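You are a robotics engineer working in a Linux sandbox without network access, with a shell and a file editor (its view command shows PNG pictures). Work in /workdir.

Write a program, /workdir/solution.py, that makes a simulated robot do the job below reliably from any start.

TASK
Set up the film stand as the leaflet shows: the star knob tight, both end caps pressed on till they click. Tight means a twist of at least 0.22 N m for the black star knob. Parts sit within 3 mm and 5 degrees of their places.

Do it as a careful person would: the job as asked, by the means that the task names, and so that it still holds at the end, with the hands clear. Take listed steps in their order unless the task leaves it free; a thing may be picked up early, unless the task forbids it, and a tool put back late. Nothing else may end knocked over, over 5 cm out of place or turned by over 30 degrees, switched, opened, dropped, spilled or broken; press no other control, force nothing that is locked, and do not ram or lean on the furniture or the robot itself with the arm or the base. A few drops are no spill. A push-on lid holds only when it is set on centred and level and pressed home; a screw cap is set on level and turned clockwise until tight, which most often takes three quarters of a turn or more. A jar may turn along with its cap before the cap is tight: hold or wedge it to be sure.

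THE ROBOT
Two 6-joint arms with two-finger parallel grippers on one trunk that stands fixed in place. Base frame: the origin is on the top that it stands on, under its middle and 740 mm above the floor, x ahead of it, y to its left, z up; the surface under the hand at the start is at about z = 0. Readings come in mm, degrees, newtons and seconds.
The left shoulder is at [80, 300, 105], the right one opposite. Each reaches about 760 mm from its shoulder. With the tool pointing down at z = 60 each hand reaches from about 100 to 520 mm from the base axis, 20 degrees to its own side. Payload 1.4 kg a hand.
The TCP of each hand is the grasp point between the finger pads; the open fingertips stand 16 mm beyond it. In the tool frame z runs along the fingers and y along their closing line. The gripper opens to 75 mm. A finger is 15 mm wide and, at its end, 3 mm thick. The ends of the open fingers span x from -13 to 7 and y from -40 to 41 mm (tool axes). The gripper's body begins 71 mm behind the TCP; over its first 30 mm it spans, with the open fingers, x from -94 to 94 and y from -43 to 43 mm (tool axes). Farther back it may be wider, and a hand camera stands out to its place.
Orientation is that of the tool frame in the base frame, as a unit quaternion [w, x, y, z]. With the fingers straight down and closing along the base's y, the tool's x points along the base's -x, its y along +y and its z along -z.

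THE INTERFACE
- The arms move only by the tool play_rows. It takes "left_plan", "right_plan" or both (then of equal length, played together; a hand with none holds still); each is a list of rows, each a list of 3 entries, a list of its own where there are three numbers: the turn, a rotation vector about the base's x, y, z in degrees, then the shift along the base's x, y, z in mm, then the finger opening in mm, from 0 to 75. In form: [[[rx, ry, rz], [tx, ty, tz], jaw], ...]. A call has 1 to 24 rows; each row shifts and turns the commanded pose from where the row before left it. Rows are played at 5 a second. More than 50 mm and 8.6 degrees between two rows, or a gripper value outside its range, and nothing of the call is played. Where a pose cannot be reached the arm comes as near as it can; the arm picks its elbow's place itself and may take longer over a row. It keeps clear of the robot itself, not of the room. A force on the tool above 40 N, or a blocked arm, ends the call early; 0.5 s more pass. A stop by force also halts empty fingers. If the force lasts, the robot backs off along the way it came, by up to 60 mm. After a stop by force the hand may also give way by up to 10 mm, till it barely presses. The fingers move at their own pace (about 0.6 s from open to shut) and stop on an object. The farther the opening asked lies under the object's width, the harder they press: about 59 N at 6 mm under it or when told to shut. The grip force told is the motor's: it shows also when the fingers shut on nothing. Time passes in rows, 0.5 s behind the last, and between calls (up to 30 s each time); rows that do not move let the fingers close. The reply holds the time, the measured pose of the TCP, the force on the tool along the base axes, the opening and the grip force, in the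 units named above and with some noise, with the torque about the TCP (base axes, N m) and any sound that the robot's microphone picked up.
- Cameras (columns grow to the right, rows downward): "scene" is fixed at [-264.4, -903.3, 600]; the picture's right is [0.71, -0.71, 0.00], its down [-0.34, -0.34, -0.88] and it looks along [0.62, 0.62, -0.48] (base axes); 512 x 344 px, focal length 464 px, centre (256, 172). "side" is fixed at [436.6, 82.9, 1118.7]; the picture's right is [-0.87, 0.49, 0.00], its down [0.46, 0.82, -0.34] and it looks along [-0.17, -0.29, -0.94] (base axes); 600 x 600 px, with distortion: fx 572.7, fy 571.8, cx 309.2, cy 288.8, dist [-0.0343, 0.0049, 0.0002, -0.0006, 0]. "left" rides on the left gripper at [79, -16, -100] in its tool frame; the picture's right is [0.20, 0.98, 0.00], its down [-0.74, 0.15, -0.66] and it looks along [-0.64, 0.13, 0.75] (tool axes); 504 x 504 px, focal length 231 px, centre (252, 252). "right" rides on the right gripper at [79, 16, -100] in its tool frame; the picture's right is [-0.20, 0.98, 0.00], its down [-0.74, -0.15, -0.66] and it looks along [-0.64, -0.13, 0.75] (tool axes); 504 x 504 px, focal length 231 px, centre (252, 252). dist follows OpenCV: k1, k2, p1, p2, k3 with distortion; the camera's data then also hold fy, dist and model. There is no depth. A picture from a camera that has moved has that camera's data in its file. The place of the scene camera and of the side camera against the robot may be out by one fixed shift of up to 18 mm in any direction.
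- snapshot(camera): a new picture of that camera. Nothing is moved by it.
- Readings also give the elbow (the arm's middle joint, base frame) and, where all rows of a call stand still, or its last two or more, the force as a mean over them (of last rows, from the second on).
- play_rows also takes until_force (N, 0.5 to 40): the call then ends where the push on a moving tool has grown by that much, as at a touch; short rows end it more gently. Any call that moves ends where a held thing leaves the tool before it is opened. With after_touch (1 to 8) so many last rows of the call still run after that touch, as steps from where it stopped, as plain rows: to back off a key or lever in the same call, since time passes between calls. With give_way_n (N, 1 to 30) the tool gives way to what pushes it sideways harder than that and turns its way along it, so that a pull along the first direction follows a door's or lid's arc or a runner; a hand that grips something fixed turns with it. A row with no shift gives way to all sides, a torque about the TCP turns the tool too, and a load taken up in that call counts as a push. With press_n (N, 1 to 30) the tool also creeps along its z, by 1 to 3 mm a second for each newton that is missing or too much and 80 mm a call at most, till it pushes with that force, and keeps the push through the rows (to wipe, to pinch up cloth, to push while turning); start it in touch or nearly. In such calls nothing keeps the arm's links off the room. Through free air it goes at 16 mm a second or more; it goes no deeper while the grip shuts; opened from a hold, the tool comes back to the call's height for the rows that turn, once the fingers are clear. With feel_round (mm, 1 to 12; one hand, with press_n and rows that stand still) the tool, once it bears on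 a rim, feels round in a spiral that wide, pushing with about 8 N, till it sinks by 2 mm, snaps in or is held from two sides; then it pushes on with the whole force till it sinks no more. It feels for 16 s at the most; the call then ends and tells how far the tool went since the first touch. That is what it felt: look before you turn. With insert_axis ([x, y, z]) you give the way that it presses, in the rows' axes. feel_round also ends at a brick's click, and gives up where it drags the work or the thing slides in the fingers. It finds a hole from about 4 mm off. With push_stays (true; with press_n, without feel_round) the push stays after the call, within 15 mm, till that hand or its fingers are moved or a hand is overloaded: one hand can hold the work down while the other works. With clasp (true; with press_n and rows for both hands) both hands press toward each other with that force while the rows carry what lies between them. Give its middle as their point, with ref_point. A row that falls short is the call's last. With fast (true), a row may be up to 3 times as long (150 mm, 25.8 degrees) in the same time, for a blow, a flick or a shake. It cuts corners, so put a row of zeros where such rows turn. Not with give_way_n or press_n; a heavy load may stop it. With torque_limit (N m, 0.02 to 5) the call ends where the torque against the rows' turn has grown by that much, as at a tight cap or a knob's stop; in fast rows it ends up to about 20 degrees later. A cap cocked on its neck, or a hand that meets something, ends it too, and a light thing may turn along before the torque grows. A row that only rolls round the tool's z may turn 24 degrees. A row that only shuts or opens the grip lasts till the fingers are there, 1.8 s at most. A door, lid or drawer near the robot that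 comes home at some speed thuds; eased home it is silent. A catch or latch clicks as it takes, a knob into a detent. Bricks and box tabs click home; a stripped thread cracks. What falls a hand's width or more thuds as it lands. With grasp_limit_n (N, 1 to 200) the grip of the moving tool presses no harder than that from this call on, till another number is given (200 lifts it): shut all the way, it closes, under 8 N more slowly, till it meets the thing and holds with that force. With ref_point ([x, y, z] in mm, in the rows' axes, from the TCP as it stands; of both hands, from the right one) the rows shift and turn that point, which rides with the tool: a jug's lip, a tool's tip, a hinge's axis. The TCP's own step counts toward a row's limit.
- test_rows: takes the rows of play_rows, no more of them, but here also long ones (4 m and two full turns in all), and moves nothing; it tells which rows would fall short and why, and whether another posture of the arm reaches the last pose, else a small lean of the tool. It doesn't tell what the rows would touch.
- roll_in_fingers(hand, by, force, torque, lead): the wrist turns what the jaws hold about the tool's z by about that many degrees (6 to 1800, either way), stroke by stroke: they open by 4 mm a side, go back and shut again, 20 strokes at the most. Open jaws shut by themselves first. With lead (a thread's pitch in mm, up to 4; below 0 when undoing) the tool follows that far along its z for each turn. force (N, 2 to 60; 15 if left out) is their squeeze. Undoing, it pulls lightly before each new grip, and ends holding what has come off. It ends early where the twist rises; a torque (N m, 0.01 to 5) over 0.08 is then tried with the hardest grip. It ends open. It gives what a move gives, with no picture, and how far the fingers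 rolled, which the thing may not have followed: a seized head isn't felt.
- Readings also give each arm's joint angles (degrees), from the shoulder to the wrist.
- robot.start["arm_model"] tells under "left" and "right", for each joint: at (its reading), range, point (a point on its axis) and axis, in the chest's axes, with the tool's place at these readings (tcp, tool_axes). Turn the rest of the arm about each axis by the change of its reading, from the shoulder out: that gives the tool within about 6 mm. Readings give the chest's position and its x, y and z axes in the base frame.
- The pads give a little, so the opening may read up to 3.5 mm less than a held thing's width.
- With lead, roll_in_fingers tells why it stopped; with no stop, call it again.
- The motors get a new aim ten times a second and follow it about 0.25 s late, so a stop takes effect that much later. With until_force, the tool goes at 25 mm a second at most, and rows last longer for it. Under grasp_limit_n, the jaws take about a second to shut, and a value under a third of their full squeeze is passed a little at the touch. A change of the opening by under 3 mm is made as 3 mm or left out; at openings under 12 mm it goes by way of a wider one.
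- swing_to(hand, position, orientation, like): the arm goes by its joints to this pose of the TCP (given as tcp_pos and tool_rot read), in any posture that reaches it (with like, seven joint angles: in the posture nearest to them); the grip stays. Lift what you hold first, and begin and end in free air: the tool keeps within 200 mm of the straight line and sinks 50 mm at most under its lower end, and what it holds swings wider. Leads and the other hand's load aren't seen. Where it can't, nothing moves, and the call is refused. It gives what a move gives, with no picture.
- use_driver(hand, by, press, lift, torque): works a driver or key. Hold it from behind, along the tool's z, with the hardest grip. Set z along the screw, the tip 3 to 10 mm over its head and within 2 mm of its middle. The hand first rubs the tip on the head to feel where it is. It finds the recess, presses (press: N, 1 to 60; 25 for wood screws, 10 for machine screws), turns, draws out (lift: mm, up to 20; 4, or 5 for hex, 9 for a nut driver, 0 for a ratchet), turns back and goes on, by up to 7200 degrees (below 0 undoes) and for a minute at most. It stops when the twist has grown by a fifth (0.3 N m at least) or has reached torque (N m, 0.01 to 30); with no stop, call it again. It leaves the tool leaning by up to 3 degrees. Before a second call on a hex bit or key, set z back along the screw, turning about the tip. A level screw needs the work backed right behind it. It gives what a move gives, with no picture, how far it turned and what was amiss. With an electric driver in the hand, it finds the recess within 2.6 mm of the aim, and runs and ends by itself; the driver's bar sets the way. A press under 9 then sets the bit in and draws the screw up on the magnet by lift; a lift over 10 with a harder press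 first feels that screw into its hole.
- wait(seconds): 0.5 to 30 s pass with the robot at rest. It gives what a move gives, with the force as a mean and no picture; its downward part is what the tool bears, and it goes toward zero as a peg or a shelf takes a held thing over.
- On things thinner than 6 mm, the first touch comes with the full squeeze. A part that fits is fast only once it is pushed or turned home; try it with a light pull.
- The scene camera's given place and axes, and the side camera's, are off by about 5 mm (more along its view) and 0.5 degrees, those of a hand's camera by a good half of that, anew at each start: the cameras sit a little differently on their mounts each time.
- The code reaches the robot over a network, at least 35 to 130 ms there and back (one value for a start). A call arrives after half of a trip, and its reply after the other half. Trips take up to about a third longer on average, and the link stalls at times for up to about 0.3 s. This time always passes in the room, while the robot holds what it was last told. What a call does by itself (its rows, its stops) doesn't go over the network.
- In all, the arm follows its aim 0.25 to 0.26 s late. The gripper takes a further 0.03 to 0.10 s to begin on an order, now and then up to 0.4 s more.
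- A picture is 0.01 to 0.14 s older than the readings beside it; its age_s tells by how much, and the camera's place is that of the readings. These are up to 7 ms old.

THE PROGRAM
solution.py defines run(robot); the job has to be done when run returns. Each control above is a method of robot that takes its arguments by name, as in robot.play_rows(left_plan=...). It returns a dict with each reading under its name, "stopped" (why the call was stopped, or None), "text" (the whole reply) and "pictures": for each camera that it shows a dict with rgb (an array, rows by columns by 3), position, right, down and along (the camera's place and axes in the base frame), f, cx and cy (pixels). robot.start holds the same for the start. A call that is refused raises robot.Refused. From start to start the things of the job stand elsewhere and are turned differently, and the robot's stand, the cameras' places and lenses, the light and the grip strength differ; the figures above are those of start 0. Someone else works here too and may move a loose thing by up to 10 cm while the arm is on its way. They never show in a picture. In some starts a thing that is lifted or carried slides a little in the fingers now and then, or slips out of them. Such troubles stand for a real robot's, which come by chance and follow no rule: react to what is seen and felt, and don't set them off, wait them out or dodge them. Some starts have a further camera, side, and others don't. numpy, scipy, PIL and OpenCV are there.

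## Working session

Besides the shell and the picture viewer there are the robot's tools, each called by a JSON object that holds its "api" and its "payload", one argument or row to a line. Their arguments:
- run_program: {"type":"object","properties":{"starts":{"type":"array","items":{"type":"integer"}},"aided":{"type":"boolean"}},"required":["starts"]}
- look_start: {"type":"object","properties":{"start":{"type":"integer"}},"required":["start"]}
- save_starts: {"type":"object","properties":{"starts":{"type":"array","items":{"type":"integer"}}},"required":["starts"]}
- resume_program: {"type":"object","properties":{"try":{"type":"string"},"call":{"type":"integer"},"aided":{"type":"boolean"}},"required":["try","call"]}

Start 0 reads:
time_s: 0.0
left_tcp_pos: [398.3, 296.9, 135.8]
left_tool_rot: [0.001, -0.002, 1.0, -0.003]
left_ft_force: [-0.6, -0.7, 0.0]
left_moment: [0.02, 0.01, -0.01]
left_gripper_width: 75.0
left_gripper_force: 0.1
left_joint angles: [0.3, 25.1, 0.0, 71.4, 83.5, 89.6, 0.5]
left_elbow: [191.8, 299.0, 343.9]
right_tcp_pos: [398.8, -297.5, 131.1]
right_tool_rot: [0.002, 0.002, 1.0, 0.003]
right_ft_force: [0.5, 1.0, 0.3]
right_moment: [-0.01, 0.02, 0.01]
right_gripper_width: 75.0
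right_gripper_force: 0.1
right_joint angles: [0.2, 24.9, 0.0, 72.8, 82.1, 89.7, 0.4]
right_elbow: [191.1, -298.9, 345.1]
chest position: [0.1, -0.0, 104.9]
chest axes: [[1.0, 0.0, 0.0], [0.0, 1.0, 0.0], [0.0, 0.0, 1.0]]
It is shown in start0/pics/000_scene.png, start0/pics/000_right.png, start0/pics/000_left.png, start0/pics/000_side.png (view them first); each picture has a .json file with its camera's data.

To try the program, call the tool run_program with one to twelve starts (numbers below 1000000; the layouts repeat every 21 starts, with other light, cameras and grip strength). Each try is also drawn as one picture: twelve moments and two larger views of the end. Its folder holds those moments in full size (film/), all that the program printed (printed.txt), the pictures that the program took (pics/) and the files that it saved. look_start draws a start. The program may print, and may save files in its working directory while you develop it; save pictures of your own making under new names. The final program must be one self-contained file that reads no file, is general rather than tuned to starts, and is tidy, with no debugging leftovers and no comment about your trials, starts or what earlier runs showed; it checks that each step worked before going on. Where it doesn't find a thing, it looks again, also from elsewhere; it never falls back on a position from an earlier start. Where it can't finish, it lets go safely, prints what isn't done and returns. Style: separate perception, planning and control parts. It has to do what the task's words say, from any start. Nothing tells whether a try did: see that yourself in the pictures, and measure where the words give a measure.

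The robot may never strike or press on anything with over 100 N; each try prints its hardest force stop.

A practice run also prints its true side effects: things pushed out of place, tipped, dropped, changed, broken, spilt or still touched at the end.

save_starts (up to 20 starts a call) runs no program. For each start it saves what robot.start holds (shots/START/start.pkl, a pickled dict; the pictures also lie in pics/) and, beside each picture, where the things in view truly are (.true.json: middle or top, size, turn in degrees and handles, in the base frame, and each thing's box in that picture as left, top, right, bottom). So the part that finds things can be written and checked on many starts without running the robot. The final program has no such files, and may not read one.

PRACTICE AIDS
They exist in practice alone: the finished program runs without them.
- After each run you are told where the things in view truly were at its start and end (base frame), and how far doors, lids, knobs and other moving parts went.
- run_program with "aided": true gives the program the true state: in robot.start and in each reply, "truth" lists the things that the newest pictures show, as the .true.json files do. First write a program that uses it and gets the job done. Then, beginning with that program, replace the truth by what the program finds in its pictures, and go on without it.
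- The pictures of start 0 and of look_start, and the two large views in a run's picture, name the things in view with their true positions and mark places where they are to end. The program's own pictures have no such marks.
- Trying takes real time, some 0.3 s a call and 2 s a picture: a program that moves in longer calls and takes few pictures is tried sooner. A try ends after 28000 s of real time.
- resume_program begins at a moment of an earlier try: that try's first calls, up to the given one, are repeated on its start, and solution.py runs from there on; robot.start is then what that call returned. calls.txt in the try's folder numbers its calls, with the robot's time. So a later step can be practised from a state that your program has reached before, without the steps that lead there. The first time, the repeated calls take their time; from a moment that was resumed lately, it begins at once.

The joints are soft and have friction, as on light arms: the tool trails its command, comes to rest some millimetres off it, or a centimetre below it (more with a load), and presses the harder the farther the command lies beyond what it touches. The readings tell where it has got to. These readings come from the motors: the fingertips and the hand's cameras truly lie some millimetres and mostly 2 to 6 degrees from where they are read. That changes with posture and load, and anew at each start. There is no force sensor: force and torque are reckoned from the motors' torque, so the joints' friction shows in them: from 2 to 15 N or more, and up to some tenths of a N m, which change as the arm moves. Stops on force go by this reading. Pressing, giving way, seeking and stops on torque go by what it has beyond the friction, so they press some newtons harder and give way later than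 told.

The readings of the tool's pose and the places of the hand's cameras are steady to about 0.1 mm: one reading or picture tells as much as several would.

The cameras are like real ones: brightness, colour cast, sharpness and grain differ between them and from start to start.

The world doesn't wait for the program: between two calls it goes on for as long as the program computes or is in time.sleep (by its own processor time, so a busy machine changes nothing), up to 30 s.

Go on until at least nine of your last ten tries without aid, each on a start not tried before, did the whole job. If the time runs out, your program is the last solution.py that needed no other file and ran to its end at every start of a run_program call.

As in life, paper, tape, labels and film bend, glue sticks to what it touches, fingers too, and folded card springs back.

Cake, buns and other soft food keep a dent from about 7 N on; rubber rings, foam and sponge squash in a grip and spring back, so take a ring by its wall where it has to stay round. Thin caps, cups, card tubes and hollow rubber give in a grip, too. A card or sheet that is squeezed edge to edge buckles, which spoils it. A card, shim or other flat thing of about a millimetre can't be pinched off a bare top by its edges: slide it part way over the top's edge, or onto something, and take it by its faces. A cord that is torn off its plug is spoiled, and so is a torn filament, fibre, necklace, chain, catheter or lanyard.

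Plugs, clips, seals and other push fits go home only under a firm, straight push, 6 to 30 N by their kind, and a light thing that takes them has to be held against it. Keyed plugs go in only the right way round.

```bash
cd /workdir; ls -laR . | head -50; cat start0/pics/*.json; nproc; python3 --version
```

```text
.:
total 16
drwxr-xr-x  4 agent agent 4096 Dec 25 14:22 .
drwxr-xr-x 22 root  root  4096 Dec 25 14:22 ..
drwxr-xr-x  2 agent agent 4096 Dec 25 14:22 pics
drwxr-xr-x  3 agent agent 4096 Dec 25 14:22 start0

./pics:
total 8
drwxr-xr-x 2 agent agent 4096 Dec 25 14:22 .
drwxr-xr-x 4 agent agent 4096 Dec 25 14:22 ..

./start0:
total 12
drwxr-xr-x 3 agent agent 4096 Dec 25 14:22 .
drwxr-xr-x 4 agent agent 4096 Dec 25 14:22 ..
drwxr-xr-x 2 agent agent 4096 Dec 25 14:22 pics

./start0/pics:
total 1544
drwxr-xr-x 2 agent agent   4096 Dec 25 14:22 .
drwxr-xr-x 3 agent agent   4096 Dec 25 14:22 ..
-rw-r--r-- 1 agent agent    196 Jan  1  1970 000_left.json
-rw-r--r-- 1 agent agent 360817 Jan  1  1970 000_left.png
-rw-r--r-- 1 agent agent    196 Jan  1  1970 000_right.json
-rw-r--r-- 1 agent agent 356643 Jan  1  1970 000_right.png
-rw-r--r-- 1 agent agent    197 Jan  1  1970 000_scene.json
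-rw-r--r-- 1 agent agent 287577 Jan  1  1970 000_scene.png
-rw-r--r-- 1 agent agent    270 Jan  1  1970 000_side.json
-rw-r--r-- 1 agent agent 540314 Jan  1  1970 000_side.png
{"position": [319.4, 282.6, 235.0], "right": [-0.2062, 0.9785, -0.0084], "down": [0.7359, 0.1608, 0.6578], "along": [0.6449, 0.1294, -0.7531], "f": 230.7, "cx": 252.0, "cy": 252.0, "age_s": 0.045}{"position": [319.5, -280.9, 229.9], "right": [0.2064, 0.9784, 0.004], "down": [0.7344, -0.1577, 0.6601], "along": [0.6465, -0.1333, -0.7512], "f": 230.7, "cx": 252.0, "cy": 252.0, "age_s": 0.037}{"position": [-264.4, -903.3, 600.0], "right": [0.7064, -0.7078, 0.0], "down": [-0.3381, -0.3374, -0.8785], "along": [0.6219, 0.6206, -0.4777], "f": 464.2, "cx": 256.0, "cy": 172.0, "age_s": 0.086}{"position": [436.6, 82.9, 1118.7], "right": [-0.87, 0.493, 0.0], "down": [0.4643, 0.8194, -0.336], "along": [-0.1656, -0.2923, -0.9419], "f": 572.7, "cx": 309.2, "cy": 288.8, "fy": 571.8, "dist": [-0.0343, 0.0049, 0.0002, -0.0006, 0], "model": "radial", "age_s": 0.045}2
Python 3.13.15
```

View /workdir/start0/pics/000_scene.png

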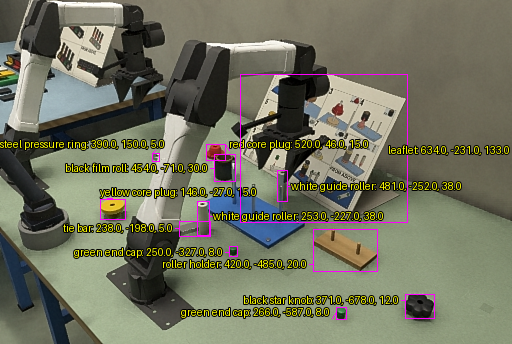

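View /workdir/start0/pics/000_side.png

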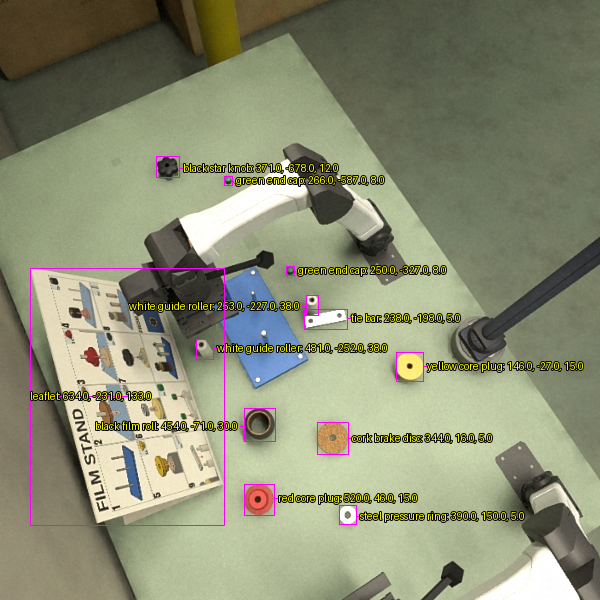

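View /workdir/start0/pics/000_left.png

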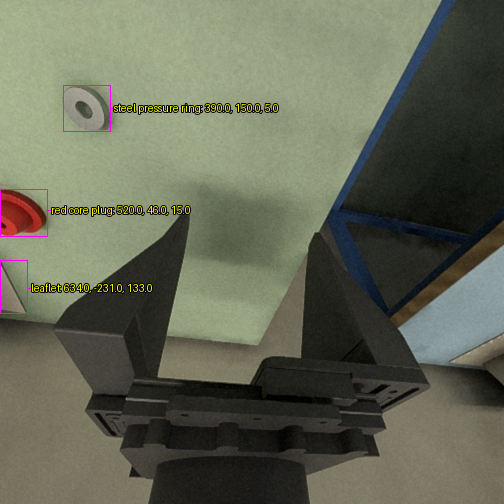

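View /workdir/start0/pics/000_right.png

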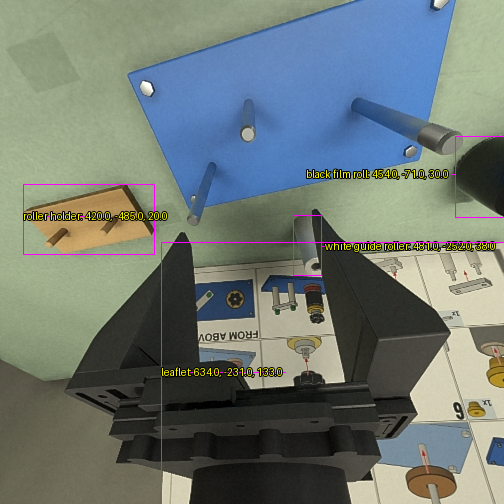

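{"api": "save_starts", "payload": {
  "starts": [0,1,2,3,4,5,6,7,8,9,10,11,12,13,14,15,16,17,18,19]
}}

```text
shots/0: start.pkl, pics/000_scene.true.json, pics/000_right.true.json, pics/000_left.true.json, pics/000_side.true.json
shots/1: start.pkl, pics/000_scene.true.json, pics/000_right.true.json, pics/000_left.true.json, pics/000_side.true.json
shots/2: start.pkl, pics/000_scene.true.json, pics/000_right.true.json, pics/000_left.true.json, pics/000_side.true.json
shots/3: start.pkl, pics/000_scene.true.json, pics/000_right.true.json, pics/000_left.true.json, pics/000_side.true.json
shots/4: start.pkl, pics/000_scene.true.json, pics/000_right.true.json, pics/000_left.true.json, pics/000_side.true.json
shots/5: start.pkl, pics/000_scene.true.json, pics/000_right.true.json, pics/000_left.true.json, pics/000_side.true.json
shots/6: start.pkl, pics/000_scene.true.json, pics/000_right.true.json, pics/000_left.true.json, pics/000_side.true.json
shots/7: start.pkl, pics/000_scene.true.json, pics/000_right.true.json, pics/000_left.true.json, pics/000_side.true.json
shots/8: start.pkl, pics/000_scene.true.json, pics/000_right.true.json, pics/000_left.true.json, pics/000_side.true.json
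shots/9: start.pkl, pics/000_scene.true.json, pics/000_right.true.json, pics/000_left.true.json, pics/000_side.true.json
shots/10: start.pkl, pics/000_scene.true.json, pics/000_right.true.json, pics/000_left.true.json, pics/000_side.true.json
shots/11: start.pkl, pics/000_scene.true.json, pics/000_right.true.json, pics/000_left.true.json, pics/000_side.true.json
shots/12: start.pkl, pics/000_scene.true.json, pics/000_right.true.json, pics/000_left.true.json, pics/000_side.true.json
shots/13: start.pkl, pics/000_scene.true.json, pics/000_right.true.json, pics/000_left.true.json, pics/000_side.true.json
shots/14: start.pkl, pics/000_scene.true.json, pics/000_right.true.json, pics/000_left.true.json, pics/000_side.true.json
shots/15: start.pkl, pics/000_scene.true.json, pics/000_right.true.json, pics/000_left.true.json, pics/000_side.true.json
shots/16: start.pkl, pics/000_scene.true.json, pics/000_right.true.json, pics/000_left.true.json, pics/000_side.true.json
shots/17: start.pkl, pics/000_scene.true.json, pics/000_right.true.json, pics/000_left.true.json, pics/000_side.true.json
shots/18: start.pkl, pics/000_scene.true.json, pics/000_right.true.json, pics/000_left.true.json, pics/000_side.true.json
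shots/19: start.pkl, pics/000_scene.true.json, pics/000_right.true.json, pics/000_left.true.json, pics/000_side.true.json
```

{"api": "look_start", "payload": {
  "start": 1
}}

```text
time_s: 0.0
left_tcp_pos: [184.7, 527.9, 115.8]
left_tool_rot: [-0.004, -0.002, 1.0, 0.001]
left_ft_force: [0.7, 1.1, 0.2]
left_moment: [-0.03, 0.05, -0.02]
left_gripper_width: 74.9
left_gripper_force: 0.0
left_joint angles: [-53.3, 2.7, 0.0, 104.0, 73.4, 90.4, -53.2]
left_elbow: [79.2, 326.1, 369.0]
right_tcp_pos: [307.8, -298.4, 180.7]
right_tool_rot: [0.248, -0.005, 0.969, 0.0]
right_ft_force: [0.0, -0.8, -0.3]
right_moment: [-0.01, -0.02, -0.05]
right_gripper_width: 74.9
right_gripper_force: 0.2
right_joint angles: [0.4, -20.9, 0.0, 110.6, 61.5, 90.0, -0.2]
right_elbow: [-13.9, -300.2, 352.0]
chest position: [-0.1, 0.1, 104.9]
chest axes: [[1.0, 0.0, 0.0], [0.0, 1.0, 0.0], [0.0, 0.0, 1.0]]
pictures: runs/002_start1/pics/000_scene.png, runs/002_start1/pics/000_right.png, runs/002_start1/pics/000_left.png, runs/002_start1/pics/000_side.png
```

```bash
cd /workdir; ls -R shots/0 runs; for c in scene side left right; do cat shots/0/pics/000_$c.true.json; echo; done; python3 -c "
import pickle
s=pickle.load(open('shots/0/start.pkl','rb'))
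for k,v in s.items():
    if k=='pictures':
        for c,p in v.items(): print(c,{a:(b.shape if a=='rgb' else b) for a,b in p.items()})
    else: print(k,':',v)
"
```

```text
runs:
002_start1

runs/002_start1:
pics

runs/002_start1/pics:
000_left.json
000_left.png
000_right.json
000_right.png
000_scene.json
000_scene.png
000_side.json
000_side.png

shots/0:
pics
start.pkl

shots/0/pics:
000_left.json
000_left.png
000_left.true.json
000_right.json
000_right.png
000_right.true.json
000_scene.json
000_scene.png
000_scene.true.json
000_side.json
000_side.png
000_side.true.json
{"time_s": 0.0, "things": [{"name": "cork brake disc", "centre": [344.0, 16.0, 5.0], "size": [60.0, 60.0, 10.0], "yaw": -126.0, "tilt": 0, "foot_top_z": [0.0, 10.0]}, {"name": "red core plug", "centre": [520.0, 46.0, 15.0], "size": [54.0, 54.0, 30.0], "yaw": 92.0, "tilt": 0, "foot_top_z": [0.0, 30.0], "box": [206, 144, 225, 160]}, {"name": "black film roll", "centre": [454.0, -71.0, 30.0], "size": [56.0, 56.0, 60.0], "yaw": 80.0, "tilt": 0, "foot_top_z": [0.0, 60.0], "box": [214, 154, 235, 181]}, {"name": "yellow core plug", "centre": [146.0, -27.0, 15.0], "size": [54.0, 54.0, 30.0], "yaw": 171.0, "tilt": 0, "foot_top_z": [0.0, 30.0], "box": [100, 199, 125, 219]}, {"name": "steel pressure ring", "centre": [390.0, 150.0, 5.0], "size": [32.0, 32.0, 10.0], "yaw": -4.0, "tilt": 0, "foot_top_z": [0.0, 10.0], "box": [152, 153, 159, 161]}, {"name": "white guide roller", "centre": [481.0, -252.0, 38.0], "size": [22.0, 22.0, 75.0], "yaw": 125.0, "tilt": 0, "foot_top_z": [0.0, 75.0], "box": [277, 170, 287, 201]}, {"name": "white guide roller", "centre": [253.0, -227.0, 38.0], "size": [22.0, 22.0, 75.0], "yaw": -173.0, "tilt": 0, "foot_top_z": [0.0, 75.0], "box": [197, 201, 209, 235]}, {"name": "tie bar", "centre":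 [238.0, -198.0, 5.0], "size": [84.0, 24.0, 10.0], "yaw": 162.0, "tilt": 0, "foot_top_z": [0.0, 10.0], "box": [179, 221, 210, 236]}, {"name": "black star knob", "centre": [371.0, -678.0, 12.0], "size": [48.0, 42.0, 24.0], "yaw": -105.0, "tilt": 0, "foot_top_z": [0.0, 24.0], "box": [405, 294, 434, 318]}, {"name": "green end cap", "centre": [250.0, -327.0, 8.0], "size": [16.0, 16.0, 16.0], "yaw": -105.0, "tilt": 0, "foot_top_z": [0.0, 16.0], "box": [229, 246, 237, 256]}, {"name": "green end cap", "centre": [266.0, -587.0, 8.0], "size": [16.0, 16.0, 16.0], "yaw": 151.0, "tilt": 0, "foot_top_z": [0.0, 16.0], "box": [336, 307, 346, 319]}, {"name": "roller holder", "centre": [420.0, -485.0, 20.0], "size": [120.0, 60.0, 40.0], "yaw": -90.0, "tilt": 0, "foot_top_z": [0.0, 40.0], "box": [313, 229, 377, 271]}, {"name": "leaflet", "centre": [634.0, -231.0, 133.0], "size": [420.0, 193.0, 265.0], "yaw": -97.0, "tilt": 0, "foot_top_z": [0.0, 265.0], "box": [240, 74, 407, 222]}]}
{"time_s": 0.0, "things": [{"name": "cork brake disc", "centre": [344.0, 16.0, 5.0], "size": [60.0, 60.0, 10.0], "yaw": -126.0, "tilt": 0, "foot_top_z": [0.0, 10.0], "box": [317, 422, 348, 454]}, {"name": "red core plug", "centre": [520.0, 46.0, 15.0], "size": [54.0, 54.0, 30.0], "yaw": 92.0, "tilt": 0, "foot_top_z": [0.0, 30.0], "box": [244, 484, 274, 515]}, {"name": "black film roll", "centre": [454.0, -71.0, 30.0], "size": [56.0, 56.0, 60.0], "yaw": 80.0, "tilt": 0, "foot_top_z": [0.0, 60.0], "box": [244, 408, 275, 441]}, {"name": "yellow core plug", "centre": [146.0, -27.0, 15.0], "size": [54.0, 54.0, 30.0], "yaw": 171.0, "tilt": 0, "foot_top_z": [0.0, 30.0], "box": [396, 352, 423, 381]}, {"name": "steel pressure ring", "centre": [390.0, 150.0, 5.0], "size": [32.0, 32.0, 10.0], "yaw": -4.0, "tilt": 0, "foot_top_z":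 [0.0, 10.0], "box": [339, 505, 356, 524]}, {"name": "white guide roller", "centre": [481.0, -252.0, 38.0], "size": [22.0, 22.0, 75.0], "yaw": 125.0, "tilt": 0, "foot_top_z": [0.0, 75.0], "box": [196, 339, 213, 359]}, {"name": "white guide roller", "centre": [253.0, -227.0, 38.0], "size": [22.0, 22.0, 75.0], "yaw": -173.0, "tilt": 0, "foot_top_z": [0.0, 75.0], "box": [306, 295, 318, 315]}, {"name": "tie bar", "centre": [238.0, -198.0, 5.0], "size": [84.0, 24.0, 10.0], "yaw": 162.0, "tilt": 0, "foot_top_z": [0.0, 10.0], "box": [304, 309, 347, 329]}, {"name": "black star knob", "centre": [371.0, -678.0, 12.0], "size": [48.0, 42.0, 24.0], "yaw": -105.0, "tilt": 0, "foot_top_z": [0.0, 24.0], "box": [156, 156, 179, 177]}, {"name": "green end cap", "centre": [250.0, -327.0, 8.0], "size": [16.0, 16.0, 16.0], "yaw": -105.0, "tilt": 0, "foot_top_z": [0.0, 16.0], "box": [286, 266, 294, 275]}, {"name": "green end cap", "centre": [266.0, -587.0, 8.0], "size": [16.0, 16.0, 16.0], "yaw": 151.0, "tilt": 0, "foot_top_z": [0.0, 16.0], "box": [224, 176, 232, 185]}, {"name": "roller holder", "centre": [420.0, -485.0, 20.0], "size": [120.0, 60.0, 40.0], "yaw": -90.0, "tilt": 0, "foot_top_z": [0.0, 40.0]}, {"name": "leaflet", "centre": [634.0, -231.0, 133.0], "size": [420.0, 193.0, 265.0], "yaw": -97.0, "tilt": 0, "foot_top_z": [0.0, 265.0], "box": [30, 268, 224, 525]}]}
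{"time_s": 0.0, "things": [{"name": "cork brake disc", "centre": [344.0, 16.0, 5.0], "size": [60.0, 60.0, 10.0], "yaw": -126.0, "tilt": 0, "foot_top_z": [0.0, 10.0]}, {"name": "red core plug", "centre": [520.0, 46.0, 15.0], "size": [54.0, 54.0, 30.0], "yaw": 92.0, "tilt": 0, "foot_top_z": [0.0, 30.0], "box": [0, 189, 47, 236]}, {"name": "black film roll", "centre": [454.0, -71.0, 30.0], "size": [56.0, 56.0, 60.0], "yaw": 80.0, "tilt": 0, "foot_top_z": [0.0, 60.0]}, {"name": "yellow core plug", "centre": [146.0, -27.0, 15.0], "size": [54.0, 54.0, 30.0], "yaw": 171.0, "tilt": 0, "foot_top_z": [0.0, 30.0]}, {"name": "steel pressure ring", "centre": [390.0, 150.0, 5.0], "size": [32.0, 32.0, 10.0], "yaw": -4.0, "tilt": 0, "foot_top_z": [0.0, 10.0], "box": [63, 85, 110, 131]}, {"name": "white guide roller", "centre": [481.0, -252.0, 38.0], "size": [22.0, 22.0, 75.0], "yaw": 125.0, "tilt": 0, "foot_top_z": [0.0, 75.0]}, {"name": "white guide roller", "centre": [253.0, -227.0, 38.0], "size": [22.0, 22.0, 75.0], "yaw": -173.0, "tilt": 0, "foot_top_z": [0.0, 75.0]}, {"name": "tie bar", "centre": [238.0, -198.0, 5.0], "size": [84.0, 24.0, 10.0], "yaw": 162.0, "tilt": 0, "foot_top_z": [0.0, 10.0]}, {"name": "black star knob", "centre": [371.0, -678.0, 12.0], "size": [48.0, 42.0, 24.0], "yaw": -105.0, "tilt": 0, "foot_top_z": [0.0, 24.0]}, {"name": "green end cap", "centre": [250.0, -327.0, 8.0], "size": [16.0, 16.0, 16.0], "yaw": -105.0, "tilt": 0, "foot_top_z": [0.0, 16.0]}, {"name": "green end cap", "centre": [266.0, -587.0, 8.0], "size": [16.0, 16.0, 16.0], "yaw": 151.0, "tilt": 0, "foot_top_z": [0.0, 16.0]}, {"name": "roller holder", "centre": [420.0, -485.0, 20.0], "size": [120.0, 60.0, 40.0], "yaw": -90.0, "tilt": 0, "foot_top_z": [0.0, 40.0]}, {"name": "leaflet", "centre": [634.0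, -231.0, 133.0], "size": [420.0, 193.0, 265.0], "yaw": -97.0, "tilt": 0, "foot_top_z": [0.0, 265.0], "box": [0, 260, 27, 313]}]}
{"time_s": 0.0, "things": [{"name": "cork brake disc", "centre": [344.0, 16.0, 5.0], "size": [60.0, 60.0, 10.0], "yaw": -126.0, "tilt": 0, "foot_top_z": [0.0, 10.0]}, {"name": "red core plug", "centre": [520.0, 46.0, 15.0], "size": [54.0, 54.0, 30.0], "yaw": 92.0, "tilt": 0, "foot_top_z": [0.0, 30.0]}, {"name": "black film roll", "centre": [454.0, -71.0, 30.0], "size": [56.0, 56.0, 60.0], "yaw": 80.0, "tilt": 0, "foot_top_z": [0.0, 60.0], "box": [455, 136, 504, 217]}, {"name": "yellow core plug", "centre": [146.0, -27.0, 15.0], "size": [54.0, 54.0, 30.0], "yaw": 171.0, "tilt": 0, "foot_top_z": [0.0, 30.0]}, {"name": "steel pressure ring", "centre": [390.0, 150.0, 5.0], "size": [32.0, 32.0, 10.0], "yaw": -4.0, "tilt": 0, "foot_top_z": [0.0, 10.0]}, {"name": "white guide roller", "centre": [481.0, -252.0, 38.0], "size": [22.0, 22.0, 75.0], "yaw": 125.0, "tilt": 0, "foot_top_z": [0.0, 75.0], "box": [293, 215, 321, 275]}, {"name": "white guide roller", "centre": [253.0, -227.0, 38.0], "size": [22.0, 22.0, 75.0], "yaw": -173.0, "tilt": 0, "foot_top_z": [0.0, 75.0]}, {"name": "tie bar", "centre": [238.0, -198.0, 5.0], "size": [84.0, 24.0, 10.0], "yaw": 162.0, "tilt": 0, "foot_top_z": [0.0, 10.0]}, {"name": "black star knob", "centre": [371.0, -678.0, 12.0], "size": [48.0, 42.0, 24.0], "yaw": -105.0, "tilt": 0, "foot_top_z": [0.0, 24.0]}, {"name": "green end cap", "centre": [250.0, -327.0, 8.0], "size": [16.0, 16.0, 16.0], "yaw": -105.0, "tilt": 0, "foot_top_z": [0.0, 16.0]}, {"name": "green end cap", "centre": [266.0, -587.0, 8.0], "size": [16.0, 16.0, 16.0], "yaw": 151.0, "tilt": 0, "foot_top_z": [0.0, 16.0]}, {"name": "roller holder", "centre": [420.0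, -485.0, 20.0], "size": [120.0, 60.0, 40.0], "yaw": -90.0, "tilt": 0, "foot_top_z": [0.0, 40.0], "box": [23, 184, 154, 254]}, {"name": "leaflet", "centre": [634.0, -231.0, 133.0], "size": [420.0, 193.0, 265.0], "yaw": -97.0, "tilt": 0, "foot_top_z": [0.0, 265.0], "box": [161, 242, 504, 504]}]}
stopped : None
text : time_s: 0.0
left_tcp_pos: [398.3, 296.9, 135.8]
left_tool_rot: [0.001, -0.002, 1.0, -0.003]
left_ft_force: [-0.6, -0.7, 0.0]
left_moment: [0.02, 0.01, -0.01]
left_gripper_width: 75.0
left_gripper_force: 0.1
left_joint angles: [0.3, 25.1, 0.0, 71.4, 83.5, 89.6, 0.5]
left_elbow: [191.8, 299.0, 343.9]
right_tcp_pos: [398.8, -297.5, 131.1]
right_tool_rot: [0.002, 0.002, 1.0, 0.003]
right_ft_force: [0.5, 1.0, 0.3]
right_moment: [-0.01, 0.02, 0.01]
right_gripper_width: 75.0
right_gripper_force: 0.1
right_joint angles: [0.2, 24.9, 0.0, 72.8, 82.1, 89.7, 0.4]
right_elbow: [191.1, -298.9, 345.1]
chest position: [0.1, -0.0, 104.9]
chest axes: [[1.0, 0.0, 0.0], [0.0, 1.0, 0.0], [0.0, 0.0, 1.0]]
time_s : 0.0
left_tcp_pos : [398.3, 296.9, 135.8]
left_tool_rot : [0.001, -0.002, 1.0, -0.003]
left_ft_force : [-0.6, -0.7, 0.0]
left_moment : [0.02, 0.01, -0.01]
left_gripper_width : 75.0
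left_gripper_force : 0.1
left_joint angles : [0.3, 25.1, 0.0, 71.4, 83.5, 89.6, 0.5]
left_elbow : [191.8, 299.0, 343.9]
right_tcp_pos : [398.8, -297.5, 131.1]
right_tool_rot : [0.002, 0.002, 1.0, 0.003]
right_ft_force : [0.5, 1.0, 0.3]
right_moment : [-0.01, 0.02, 0.01]
right_gripper_width : 75.0
right_gripper_force : 0.1
right_joint angles : [0.2, 24.9, 0.0, 72.8, 82.1, 89.7, 0.4]
right_elbow : [191.1, -298.9, 345.1]
chest position : [0.1, -0.0, 104.9]
chest axes : [[1.0, 0.0, 0.0], [0.0, 1.0, 0.0], [0.0, 0.0, 1.0]]
scene {'position': array([-264.4, -903.3,  600. ]), 'right': array([ 0.7064, -0.7078,  0.    ]), 'down': array([-0.3381, -0.3374, -0.8785]), 'along': array([ 0.6219,  0.6206, -0.4777]), 'f': 464.2, 'cx': 256.0, 'cy': 172.0, 'age_s': 0.086, 'rgb': (344, 512, 3)}
right {'position': array([ 319.5, -280.9,  229.9]), 'right': array([0.2064, 0.9784, 0.004 ]), 'down': array([ 0.7344, -0.1577,  0.6601]), 'along': array([ 0.6465, -0.1333, -0.7512]), 'f': 230.7, 'cx': 252.0, 'cy': 252.0, 'age_s': 0.037, 'rgb': (504, 504, 3)}
left {'position': array([319.4, 282.6, 235. ]), 'right': array([-0.2062,  0.9785, -0.0084]), 'down': array([0.7359, 0.1608, 0.6578]), 'along': array([ 0.6449,  0.1294, -0.7531]), 'f': 230.7, 'cx': 252.0, 'cy': 252.0, 'age_s': 0.045, 'rgb': (504, 504, 3)}
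side {'position': array([ 436.6,   82.9, 1118.7]), 'right': array([-0.87 ,  0.493,  0.   ]), 'down': array([ 0.4643,  0.8194, -0.336 ]), 'along': array([-0.1656, -0.2923, -0.9419]), 'f': 572.7, 'cx': 309.2, 'cy': 288.8, 'fy': 571.8, 'dist': array([-0.0343,  0.0049,  0.0002, -0.0006,  0.    ]), 'model': 'radial', 'age_s': 0.045, 'rgb': (600, 600, 3)}
arm_model : {'left': {'at': [0.28, 25.06, 0.0, 71.4, 83.46, 89.64, 0.5], 'range': [[-148.0, 173.0], [-88.0, 118.0], [0.0, 0.0], [2.0, 175.0], [-88.0, 88.0], [2.0, 178.0], [-118.0, 118.0]], 'point': [[60.0, 300.0, -40.9], [80.0, 299.9, 0.0], [80.0, 299.9, 0.0], [191.8, 299.3, 239.2], [442.0, 298.1, 271.3], [481.6, 297.9, 197.3], [442.2, 297.9, 162.0]], 'axis': [[0.0, 0.0, -1.0], [0.0049, 1.0, 0.0], [0.0, 0.0, 0.0], [0.0049, 1.0, 0.0], [0.0049, 1.0, 0.0], [1.0, -0.0049, 0.0015], [-0.0015, 0.0064, 1.0]], 'slides': [False, False, False, False, False, False, False], 'tcp': [398.3, 296.9, 30.9], 'tool_axes': [[-1.0, -0.0039, -0.0014], [-0.0039, 1.0, -0.0064], [0.0015, -0.0064, -1.0]]}, 'right': {'at': [0.24, 24.86, 0.0, 72.79, 82.14, 89.74, 0.4], 'range': [[-148.0, 173.0], [-88.0, 118.0], [0.0, 0.0], [2.0, 175.0], [-88.0, 88.0], [2.0, 178.0], [-118.0, 118.0]], 'point': [[60.0, -300.0, -40.9], [80.0, -299.9, 0.0], [80.0, -299.9, 0.0], [191.0, -299.4, 239.6], [441.8, -298.4, 266.5], [481.6, -298.2, 192.6], [442.2, -298.2, 157.2]], 'axis': [[0.0, 0.0, 1.0], [-0.0042, 1.0, 0.0], [0.0, 0.0, 0.0], [-0.0042, 1.0, 0.0], [-0.0042, 1.0, 0.0], [-1.0, -0.0042, -0.0038], [0.0038, 0.0046, -1.0]], 'slides': [False, False, False, False, False, False, False], 'tcp': [398.7, -297.5, 26.0], 'tool_axes': [[-1.0, 0.0027, -0.0038], [0.0027, 1.0, 0.0046], [0.0038, 0.0046, -1.0]]}}
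```

View /workdir/runs/002_start1/pics/000_scene.png

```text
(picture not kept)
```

View /workdir/runs/002_start1/pics/000_side.png

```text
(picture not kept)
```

{"api": "save_starts", "payload": {
  "starts": [20,21,22,23,24,25,26,27,28,29,30,31,32,33,34,35,36,37,38,39]
}}

```text
shots/20: start.pkl, pics/000_scene.true.json, pics/000_right.true.json, pics/000_left.true.json, pics/000_side.true.json
shots/21: start.pkl, pics/000_scene.true.json, pics/000_right.true.json, pics/000_left.true.json, pics/000_side.true.json
shots/22: start.pkl, pics/000_scene.true.json, pics/000_right.true.json, pics/000_left.true.json, pics/000_side.true.json
shots/23: start.pkl, pics/000_scene.true.json, pics/000_right.true.json, pics/000_left.true.json, pics/000_side.true.json
shots/24: start.pkl, pics/000_scene.true.json, pics/000_right.true.json, pics/000_left.true.json, pics/000_side.true.json
shots/25: start.pkl, pics/000_scene.true.json, pics/000_right.true.json, pics/000_left.true.json, pics/000_side.true.json
shots/26: start.pkl, pics/000_scene.true.json, pics/000_right.true.json, pics/000_left.true.json, pics/000_side.true.json
shots/27: start.pkl, pics/000_scene.true.json, pics/000_right.true.json, pics/000_left.true.json, pics/000_side.true.json
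shots/28: start.pkl, pics/000_scene.true.json, pics/000_right.true.json, pics/000_left.true.json, pics/000_side.true.json
shots/29: start.pkl, pics/000_scene.true.json, pics/000_right.true.json, pics/000_left.true.json, pics/000_side.true.json
shots/30: start.pkl, pics/000_scene.true.json, pics/000_right.true.json, pics/000_left.true.json, pics/000_side.true.json
shots/31: start.pkl, pics/000_scene.true.json, pics/000_right.true.json, pics/000_left.true.json, pics/000_side.true.json
shots/32: start.pkl, pics/000_scene.true.json, pics/000_right.true.json, pics/000_left.true.json, pics/000_side.true.json
shots/33: start.pkl, pics/000_scene.true.json, pics/000_right.true.json, pics/000_left.true.json, pics/000_side.true.json
shots/34: start.pkl, pics/000_scene.true.json, pics/000_right.true.json, pics/000_left.true.json, pics/000_side.true.json
shots/35: start.pkl, pics/000_scene.true.json, pics/000_right.true.json, pics/000_left.true.json, pics/000_side.true.json
shots/36: start.pkl, pics/000_scene.true.json, pics/000_right.true.json, pics/000_left.true.json, pics/000_side.true.json
shots/37: start.pkl, pics/000_scene.true.json, pics/000_right.true.json, pics/000_left.true.json, pics/000_side.true.json
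shots/38: start.pkl, pics/000_scene.true.json, pics/000_right.true.json, pics/000_left.true.json, pics/000_side.true.json
shots/39: start.pkl, pics/000_scene.true.json, pics/000_right.true.json, pics/000_left.true.json, pics/000_side.true.json
```

```bash
cd /workdir; cat > ov.py <<'E'
import pickle,json,glob,numpy as np,cv2
for i in range(0,40):
    s=pickle.load(open(f'shots/{i}/start.pkl','rb'))
    t=json.load(open(f'shots/{i}/pics/000_scene.true.json'))['things']
    print(i,list(s['pictures']),'L',s['left_tcp_pos'],'R',s['right_tcp_pos'],'scene',s['pictures']['scene']['position'],s['pictures']['scene']['rgb'].shape, s['pictures']['left']['rgb'].shape, s['pictures']['left']['f'], s['pictures']['left'].get('dist'))
    if i<22: print('   ',' | '.join(f"{x['name'].split()[0][:3]}{x['name'].split()[-1][:4]} {x['centre'][0]:.0f},{x['centre'][1]:.0f},{x['centre'][2]:.0f}" + (f" t{x['tilt']}" if x['tilt'] else '') for x in t))
E
python3 ov.py
```

```text
0 ['scene', 'right', 'left', 'side'] L [398.3, 296.9, 135.8] R [398.8, -297.5, 131.1] scene [-264.4 -903.3  600. ] (344, 512, 3) (504, 504, 3) 230.7 None
    cordisc 344,16,5 | redplug 520,46,15 | blaroll 454,-71,30 | yelplug 146,-27,15 | stering 390,150,5 | whiroll 481,-252,38 | whiroll 253,-227,38 | tiebar 238,-198,5 | blaknob 371,-678,12 | grecap 250,-327,8 | grecap 266,-587,8 | rolhold 420,-485,20 | lealeaf 634,-231,133
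1 ['scene', 'right', 'left', 'side'] L [184.7, 527.9, 115.8] R [307.8, -298.4, 180.7] scene [-533.4  -30.9  513.3] (344, 512, 3) (504, 504, 3) 230.7 None
    cordisc 293,310,5 | redplug 486,294,15 | blaroll 547,211,30 | yelplug 452,451,15 | stering 622,317,5 | whiroll 210,186,38 | whiroll 71,-120,38 | tiebar 265,181,5 | blaknob 156,-18,12 | grecap 190,134,8 | grecap 75,42,8 | rolhold 237,-74,20 | lealeaf 501,-92,133
2 ['scene', 'right', 'left', 'side'] L [400.2, 297.5, 116.2] R [307.2, -298.0, 130.5] scene [-407.3 -353.6  339.2] (344, 512, 3) (504, 504, 3) 230.7 None
    cordisc 432,309,5 | redplug 381,420,15 | blaroll 669,431,30 | yelplug 286,287,15 | stering 481,558,5 | whiroll 123,-3,38 | whiroll 384,134,50 | tiebar 139,118,5 | blaknob 52,-89,12 | grecap 356,-150,8 | grecap 289,-156,8 | rolhold 237,-74,20 | lealeaf 560,0,133
3 ['scene', 'right', 'left', 'side'] L [386.7, 220.0, 143.8] R [399.1, -297.8, 130.9] scene [-518.4  113.   554.2] (344, 512, 3) (504, 504, 3) 230.7 None
    cordisc 46,-122,5 | redplug 238,57,15 | blaroll 171,213,30 | yelplug 201,-162,15 | stering 166,80,5 | whiroll 658,-413,38 | whiroll 467,-259,38 | tiebar 456,-406,5 | blaknob 644,-317,12 | grecap 334,-319,8 | grecap 292,-298,8 | rolhold 537,-261,20 | lealeaf 580,-3,133
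4 ['scene', 'right', 'left', 'side'] L [397.0, 297.5, 131.2] R [305.5, -297.6, 130.8] scene [-900.5  -64.9  449.9] (344, 512, 3) (504, 504, 3) 230.7 None
    cordisc 286,267,5 | redplug 525,181,15 | blaroll 440,275,30 | yelplug 548,334,15 | stering 413,19,5 | whiroll 387,-10,38 | whiroll 234,-18,38 | tiebar 218,181,5 | blaknob 118,-61,12 | grecap 153,130,8 | grecap 272,-163,8 | rolhold 202,-110,20 | lealeaf 556,-75,133
5 ['scene', 'right', 'left', 'side'] L [397.0, 297.2, 142.8] R [307.3, -297.4, 180.6] scene [ 282.2 1160.5  396.6] (344, 512, 3) (504, 504, 3) 230.7 None
    cordisc 468,545,5 | redplug 351,404,15 | blaroll 628,198,30 | yelplug 545,239,15 | stering 530,378,5 | whiroll 390,258,50 | whiroll 124,-74,38 | tiebar 241,322,5 | blaknob 157,73,12 | grecap 322,312,8 | grecap 220,90,8 | lealeaf 435,-23,133 | rolhold 237,-4,20
6 ['scene', 'right', 'left', 'side'] L [398.8, 297.2, 131.8] R [398.9, -297.8, 130.9] scene [-116.1 -995.4  565.3] (344, 512, 3) (504, 504, 3) 230.7 None
    cordisc 486,-20,5 | redplug 301,41,15 | blaroll 461,-267,30 | yelplug 249,-268,15 | stering 325,150,5 | whiroll 429,-571,38 | whiroll 233,-487,38 | tiebar 283,-412,5 | blaknob 310,-661,12 | grecap 182,-303,8 | grecap 148,-496,8 | rolhold 420,-485,20 | lealeaf 633,-295,133
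7 ['scene', 'right', 'left', 'side'] L [158.3, 539.1, 126.3] R [308.1, -297.2, 181.2] scene [ 644.8 1048.8  511.4] (344, 512, 3) (504, 504, 3) 230.7 None
    cordisc 154,244,5 | redplug 567,380,15 | blaroll 236,386,30 | yelplug 348,461,15 | stering 515,200,5 | whiroll 139,-53,38 | whiroll 134,37,38 | tiebar 159,125,5 | blaknob 206,-175,12 | grecap 305,323,8 | grecap 263,241,8 | lealeaf 503,-37,133 | rolhold 237,-4,20
8 ['scene', 'right', 'left', 'side'] L [396.6, 297.5, 142.3] R [306.9, -297.6, 180.7] scene [ 439.5 1065.2  530.4] (344, 512, 3) (504, 504, 3) 230.7 None
    cordisc 497,212,5 | redplug 551,451,15 | blaroll 269,306,30 | yelplug 469,383,15 | stering 711,321,5 | whiroll 264,-35,38 | whiroll 157,218,38 | tiebar 68,141,5 | blaknob -2,-165,12 | grecap 222,202,8 | grecap 120,25,8 | rolhold 166,-74,20 | lealeaf 488,-42,133
9 ['scene', 'right', 'left', 'side'] L [398.0, 296.9, 133.7] R [307.8, -297.6, 180.6] scene [-830.4 -259.5  640.5] (344, 512, 3) (504, 504, 3) 230.7 None
    cordisc 307,352,5 | redplug 533,378,15 | blaroll 189,223,30 | yelplug 653,429,15 | stering 388,308,5 | whiroll 221,81,38 | whiroll 61,171,48 | tiebar 30,143,5 | blaknob 84,-78,12 | grecap 178,34,8 | grecap 238,-130,8 | rolhold 202,-39,20 | lealeaf 527,-28,133
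10 ['scene', 'right', 'left', 'side'] L [388.7, 219.2, 131.5] R [399.8, -297.3, 131.0] scene [  922.1 -1284.3   428.8] (344, 512, 3) (504, 504, 3) 230.7 None
    cordisc 234,-355,5 | redplug 106,68,15 | blaroll 279,-7,30 | yelplug 82,-82,15 | stering 371,68,5 | whiroll 257,-227,11 t90 | whiroll 639,-408,38 | tiebar 460,-433,5 | blaknob 531,-468,12 | grecap 386,-406,8 | grecap 527,-376,8 | rolhold 569,-329,20 | lealeaf 616,-106,133
11 ['scene', 'right', 'left', 'side'] L [398.6, 297.1, 132.0] R [397.6, -297.4, 131.2] scene [-137.9 1340.3  398.9] (344, 512, 3) (504, 504, 3) 230.7 None
    cordisc 318,544,5 | redplug 196,286,15 | blaroll 488,206,30 | yelplug 505,428,15 | stering 478,355,5 | whiroll 368,84,38 | whiroll 204,89,38 | tiebar 189,110,5 | blaknob 454,-112,12 | grecap 297,292,8 | grecap 337,-107,8 | lealeaf 658,209,133 | rolhold 420,15,20
12 ['scene', 'right', 'left', 'side'] L [398.6, 297.8, 133.6] R [308.2, -297.2, 130.5] scene [-1192.5   148.    859.2] (344, 512, 3) (504, 504, 3) 230.7 None
    cordisc 496,259,5 | redplug 304,263,15 | blaroll 516,453,30 | yelplug 520,126,15 | stering 365,400,5 | whiroll 237,-84,50 | whiroll 387,39,38 | tiebar 181,239,5 | blaknob 347,-225,12 | grecap 217,51,8 | grecap 137,33,8 | rolhold 216,-72,20 | lealeaf 585,-51,133
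13 ['scene', 'right', 'left', 'side'] L [159.3, 538.7, 131.9] R [397.1, -297.5, 131.3] scene [ 455.3 1798.3  607.9] (344, 512, 3) (504, 504, 3) 230.7 None
    cordisc 227,266,5 | redplug 330,409,15 | blaroll 352,547,30 | yelplug 234,474,15 | stering 454,564,5 | whiroll 350,-160,38 | whiroll 363,10,11 t90 | tiebar 480,-89,5 | blaknob 221,141,12 | grecap 281,141,8 | grecap 326,-43,8 | rolhold 427,33,20
14 ['scene', 'right', 'left', 'side'] L [396.5, 297.2, 132.6] R [158.7, -539.0, 131.1] scene [158.  798.1 361.3] (344, 512, 3) (504, 504, 3) 230.7 None
    cordisc 442,46,5 | redplug 429,146,15 | blaroll 231,114,30 | yelplug 146,-104,15 | stering 284,-95,5 | whiroll 458,-163,38 | whiroll 376,-312,50 | tiebar 522,-667,5 | blaknob 393,-595,12 | grecap 390,-101,8 | grecap 244,-446,8 | rolhold 420,-485,20
15 ['scene', 'right', 'left', 'side'] L [398.7, 297.2, 131.5] R [305.6, -297.2, 130.7] scene [-426.  -223.9  504.4] (344, 512, 3) (504, 504, 3) 230.7 None
    cordisc 322,265,5 | redplug 535,234,15 | blaroll 587,314,30 | yelplug 241,365,15 | stering 646,420,5 | whiroll 132,-103,38 | whiroll 91,-50,38 | tiebar 360,-19,5 | blaknob 314,-189,12 | grecap 431,36,8 | grecap 176,-178,8 | rolhold 237,-74,20 | lealeaf 553,-40,133
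16 ['scene', 'right', 'left', 'side'] L [399.0, 297.0, 130.8] R [307.3, -298.0, 130.4] scene [-541.6  -11.4  468.6] (344, 512, 3) (504, 504, 3) 230.7 None
    cordisc 482,83,5 | redplug 651,247,15 | blaroll 436,418,30 | yelplug 284,227,15 | stering 533,390,5 | whiroll 113,-113,38 | whiroll 277,95,50 | tiebar 166,188,5 | blaknob 290,-229,12 | grecap 106,105,8 | grecap 339,-41,8 | rolhold 237,-74,20 | lealeaf 563,-69,133
17 ['scene', 'right', 'left', 'side'] L [387.6, 219.3, 142.6] R [398.9, -297.7, 130.8] scene [  529.  -1111.1   335.1] (344, 512, 3) (504, 504, 3) 230.7 None
    cordisc 236,-126,5 | redplug 163,-214,15 | blaroll 164,25,30 | yelplug 394,-49,15 | stering 185,-77,5 | whiroll 352,-188,50 | whiroll 478,-190,38 | tiebar 249,-260,5 | blaknob 565,-538,12 | grecap 481,-352,8 | grecap 700,-390,8 | rolhold 569,-329,20 | lealeaf 632,-58,133
18 ['scene', 'right', 'left', 'side'] L [399.3, 297.2, 125.5] R [398.8, -297.5, 131.2] scene [ -63.  1063.4  362.2] (344, 512, 3) (504, 504, 3) 230.7 None
    cordisc 356,434,5 | redplug 437,541,15 | blaroll 228,291,30 | yelplug 314,626,15 | stering 470,359,5 | whiroll 487,-15,38 | whiroll 391,110,38 | tiebar 248,148,5 | blaknob 406,-153,12 | grecap 495,168,8 | grecap 260,42,8 | lealeaf 630,191,133 | rolhold 420,15,20
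19 ['scene', 'right', 'left', 'side'] L [399.1, 297.0, 131.3] R [307.2, -297.8, 130.6] scene [ 796.6 1011.5  485.5] (344, 512, 3) (504, 504, 3) 230.7 None
    cordisc 499,417,5 | redplug 751,280,15 | blaroll 515,148,30 | yelplug 674,458,15 | stering 315,296,5 | whiroll 403,205,50 | whiroll 436,55,38 | tiebar 354,-167,5 | blaknob 223,-186,12 | grecap 230,132,8 | grecap 139,76,8 | rolhold 272,-39,20 | lealeaf 598,-8,133
20 ['scene', 'right', 'left', 'side'] L [399.1, 297.4, 131.6] R [158.3, -539.1, 131.0] scene [  535.1 -1044.2   389.4] (344, 512, 3) (504, 504, 3) 230.7 None
    cordisc 283,-61,5 | redplug 106,-58,15 | blaroll 254,177,30 | yelplug 481,-165,15 | stering 456,5,5 | whiroll 319,-266,50 | whiroll 484,-467,38 | tiebar 182,-386,5 | blaknob 448,-588,12 | grecap 223,-272,8 | grecap 261,-477,8 | rolhold 420,-485,20
21 ['scene', 'right', 'left', 'side'] L [398.4, 297.2, 135.5] R [398.7, -297.5, 130.9] scene [-355.1 -882.7  482. ] (344, 512, 3) (504, 504, 3) 230.7 None
    cordisc 344,16,5 | redplug 520,46,15 | blaroll 454,-71,30 | yelplug 146,-27,15 | stering 390,150,5 | whiroll 481,-252,38 | whiroll 253,-227,38 | tiebar 238,-198,5 | blaknob 371,-678,12 | grecap 250,-327,8 | grecap 266,-587,8 | rolhold 420,-485,20 | lealeaf 634,-231,133
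22 ['scene', 'right', 'left', 'side'] L [184.5, 528.0, 115.9] R [307.6, -298.3, 180.9] scene [ 498.5 1002.5  416.3] (344, 512, 3) (504, 504, 3) 230.7 None
23 ['scene', 'right', 'left', 'side'] L [399.8, 297.6, 116.4] R [307.4, -298.0, 130.8] scene [-464.3 -169.9  503.5] (344, 512, 3) (504, 504, 3) 230.7 None
24 ['scene', 'right', 'left', 'side'] L [386.6, 219.8, 144.1] R [399.3, -297.8, 131.1] scene [ 686.9 -997.7  517.3] (344, 512, 3) (504, 504, 3) 230.7 None
25 ['scene', 'right', 'left', 'side'] L [397.2, 297.1, 131.1] R [305.6, -297.8, 130.7] scene [-854.8  -25.3  636.8] (344, 512, 3) (504, 504, 3) 230.7 None
26 ['scene', 'right', 'left', 'side'] L [397.2, 297.5, 142.9] R [307.0, -297.4, 180.8] scene [ 319.2 1170.5  340.6] (344, 512, 3) (504, 504, 3) 230.7 None
27 ['scene', 'right', 'left', 'side'] L [398.8, 297.4, 131.6] R [398.9, -297.6, 130.9] scene [  -93.5 -1058.7   404.8] (344, 512, 3) (504, 504, 3) 230.7 None
28 ['scene', 'right', 'left', 'side'] L [158.1, 539.3, 126.0] R [307.9, -297.1, 180.9] scene [ 601.1 1040.3  577.5] (344, 512, 3) (504, 504, 3) 230.7 None
29 ['scene', 'right', 'left', 'side'] L [396.7, 297.5, 142.6] R [307.1, -297.7, 180.7] scene [-635.   -86.9  485. ] (344, 512, 3) (504, 504, 3) 230.7 None
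30 ['scene', 'right', 'left', 'side'] L [398.2, 297.1, 133.6] R [307.7, -297.4, 180.9] scene [-626.1   54.2  367.6] (344, 512, 3) (504, 504, 3) 230.7 None
31 ['scene', 'right', 'left', 'side'] L [388.9, 219.2, 131.6] R [400.1, -297.4, 130.9] scene [ 644.8 -998.7  508.2] (344, 512, 3) (504, 504, 3) 230.7 None
32 ['scene', 'right', 'left', 'side'] L [398.8, 297.3, 131.9] R [397.6, -297.5, 131.3] scene [-339.9 -477.8  539.8] (344, 512, 3) (504, 504, 3) 230.7 None
33 ['scene', 'right', 'left', 'side'] L [398.6, 297.5, 134.1] R [308.3, -297.2, 130.7] scene [-1244.4   136.5   719.4] (344, 512, 3) (504, 504, 3) 230.7 None
34 ['scene', 'right', 'left', 'side'] L [158.6, 540.1, 131.9] R [396.9, -297.7, 131.1] scene [ -832.5 -1098.9   683.9] (344, 512, 3) (504, 504, 3) 230.7 None
35 ['scene', 'right', 'left', 'side'] L [396.6, 297.2, 132.4] R [158.7, -539.0, 131.2] scene [  658.6 -1090.3   535.8] (344, 512, 3) (504, 504, 3) 230.7 None
36 ['scene', 'right', 'left', 'side'] L [398.8, 297.2, 131.6] R [305.8, -297.2, 130.9] scene [-463.1 -236.   343.7] (344, 512, 3) (504, 504, 3) 230.7 None
37 ['scene', 'right', 'left', 'side'] L [398.9, 296.9, 130.6] R [307.2, -298.3, 130.5] scene [-497.9 -206.7  388.6] (344, 512, 3) (504, 504, 3) 230.7 None
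38 ['scene', 'right', 'left', 'side'] L [387.4, 219.3, 142.4] R [398.8, -297.7, 130.9] scene [  481.6 -1107.2   395.1] (344, 512, 3) (504, 504, 3) 230.7 None
39 ['scene', 'right', 'left', 'side'] L [399.4, 297.3, 125.6] R [398.9, -297.4, 131.1] scene [-152.2 1013.9  415.8] (344, 512, 3) (504, 504, 3) 230.7 None
```

```bash
cd /workdir; mkdir -p view; cat > mont.py <<'E'
import pickle,sys,numpy as np,cv2
def mont(ims,cols):
    h=max(i.shape[0] for i in ims); w=max(i.shape[1] for i in ims)
    rows=(len(ims)+cols-1)//cols
    M=np.zeros((rows*h,cols*w,3),np.uint8)
    for k,i in enumerate(ims):
        M[k//cols*h:k//cols*h+i.shape[0],k%cols*w:k%cols*w+i.shape[1]]=i
    return M
if __name__=='__main__':
  for g in range(0,21,6):
    ims=[]
    for i in range(g,min(g+6,24)):
        s=pickle.load(open(f'shots/{i}/start.pkl','rb'))
        im=s['pictures']['side']['rgb'][:,:,::-1].copy()
        cv2.putText(im,str(i),(5,25),0,1,(0,0,255),2)
        ims.append(im)
    cv2.imwrite(f'view/side{g}.png',mont(ims,3))
E
python3 mont.py
```

```text
(no output)
```

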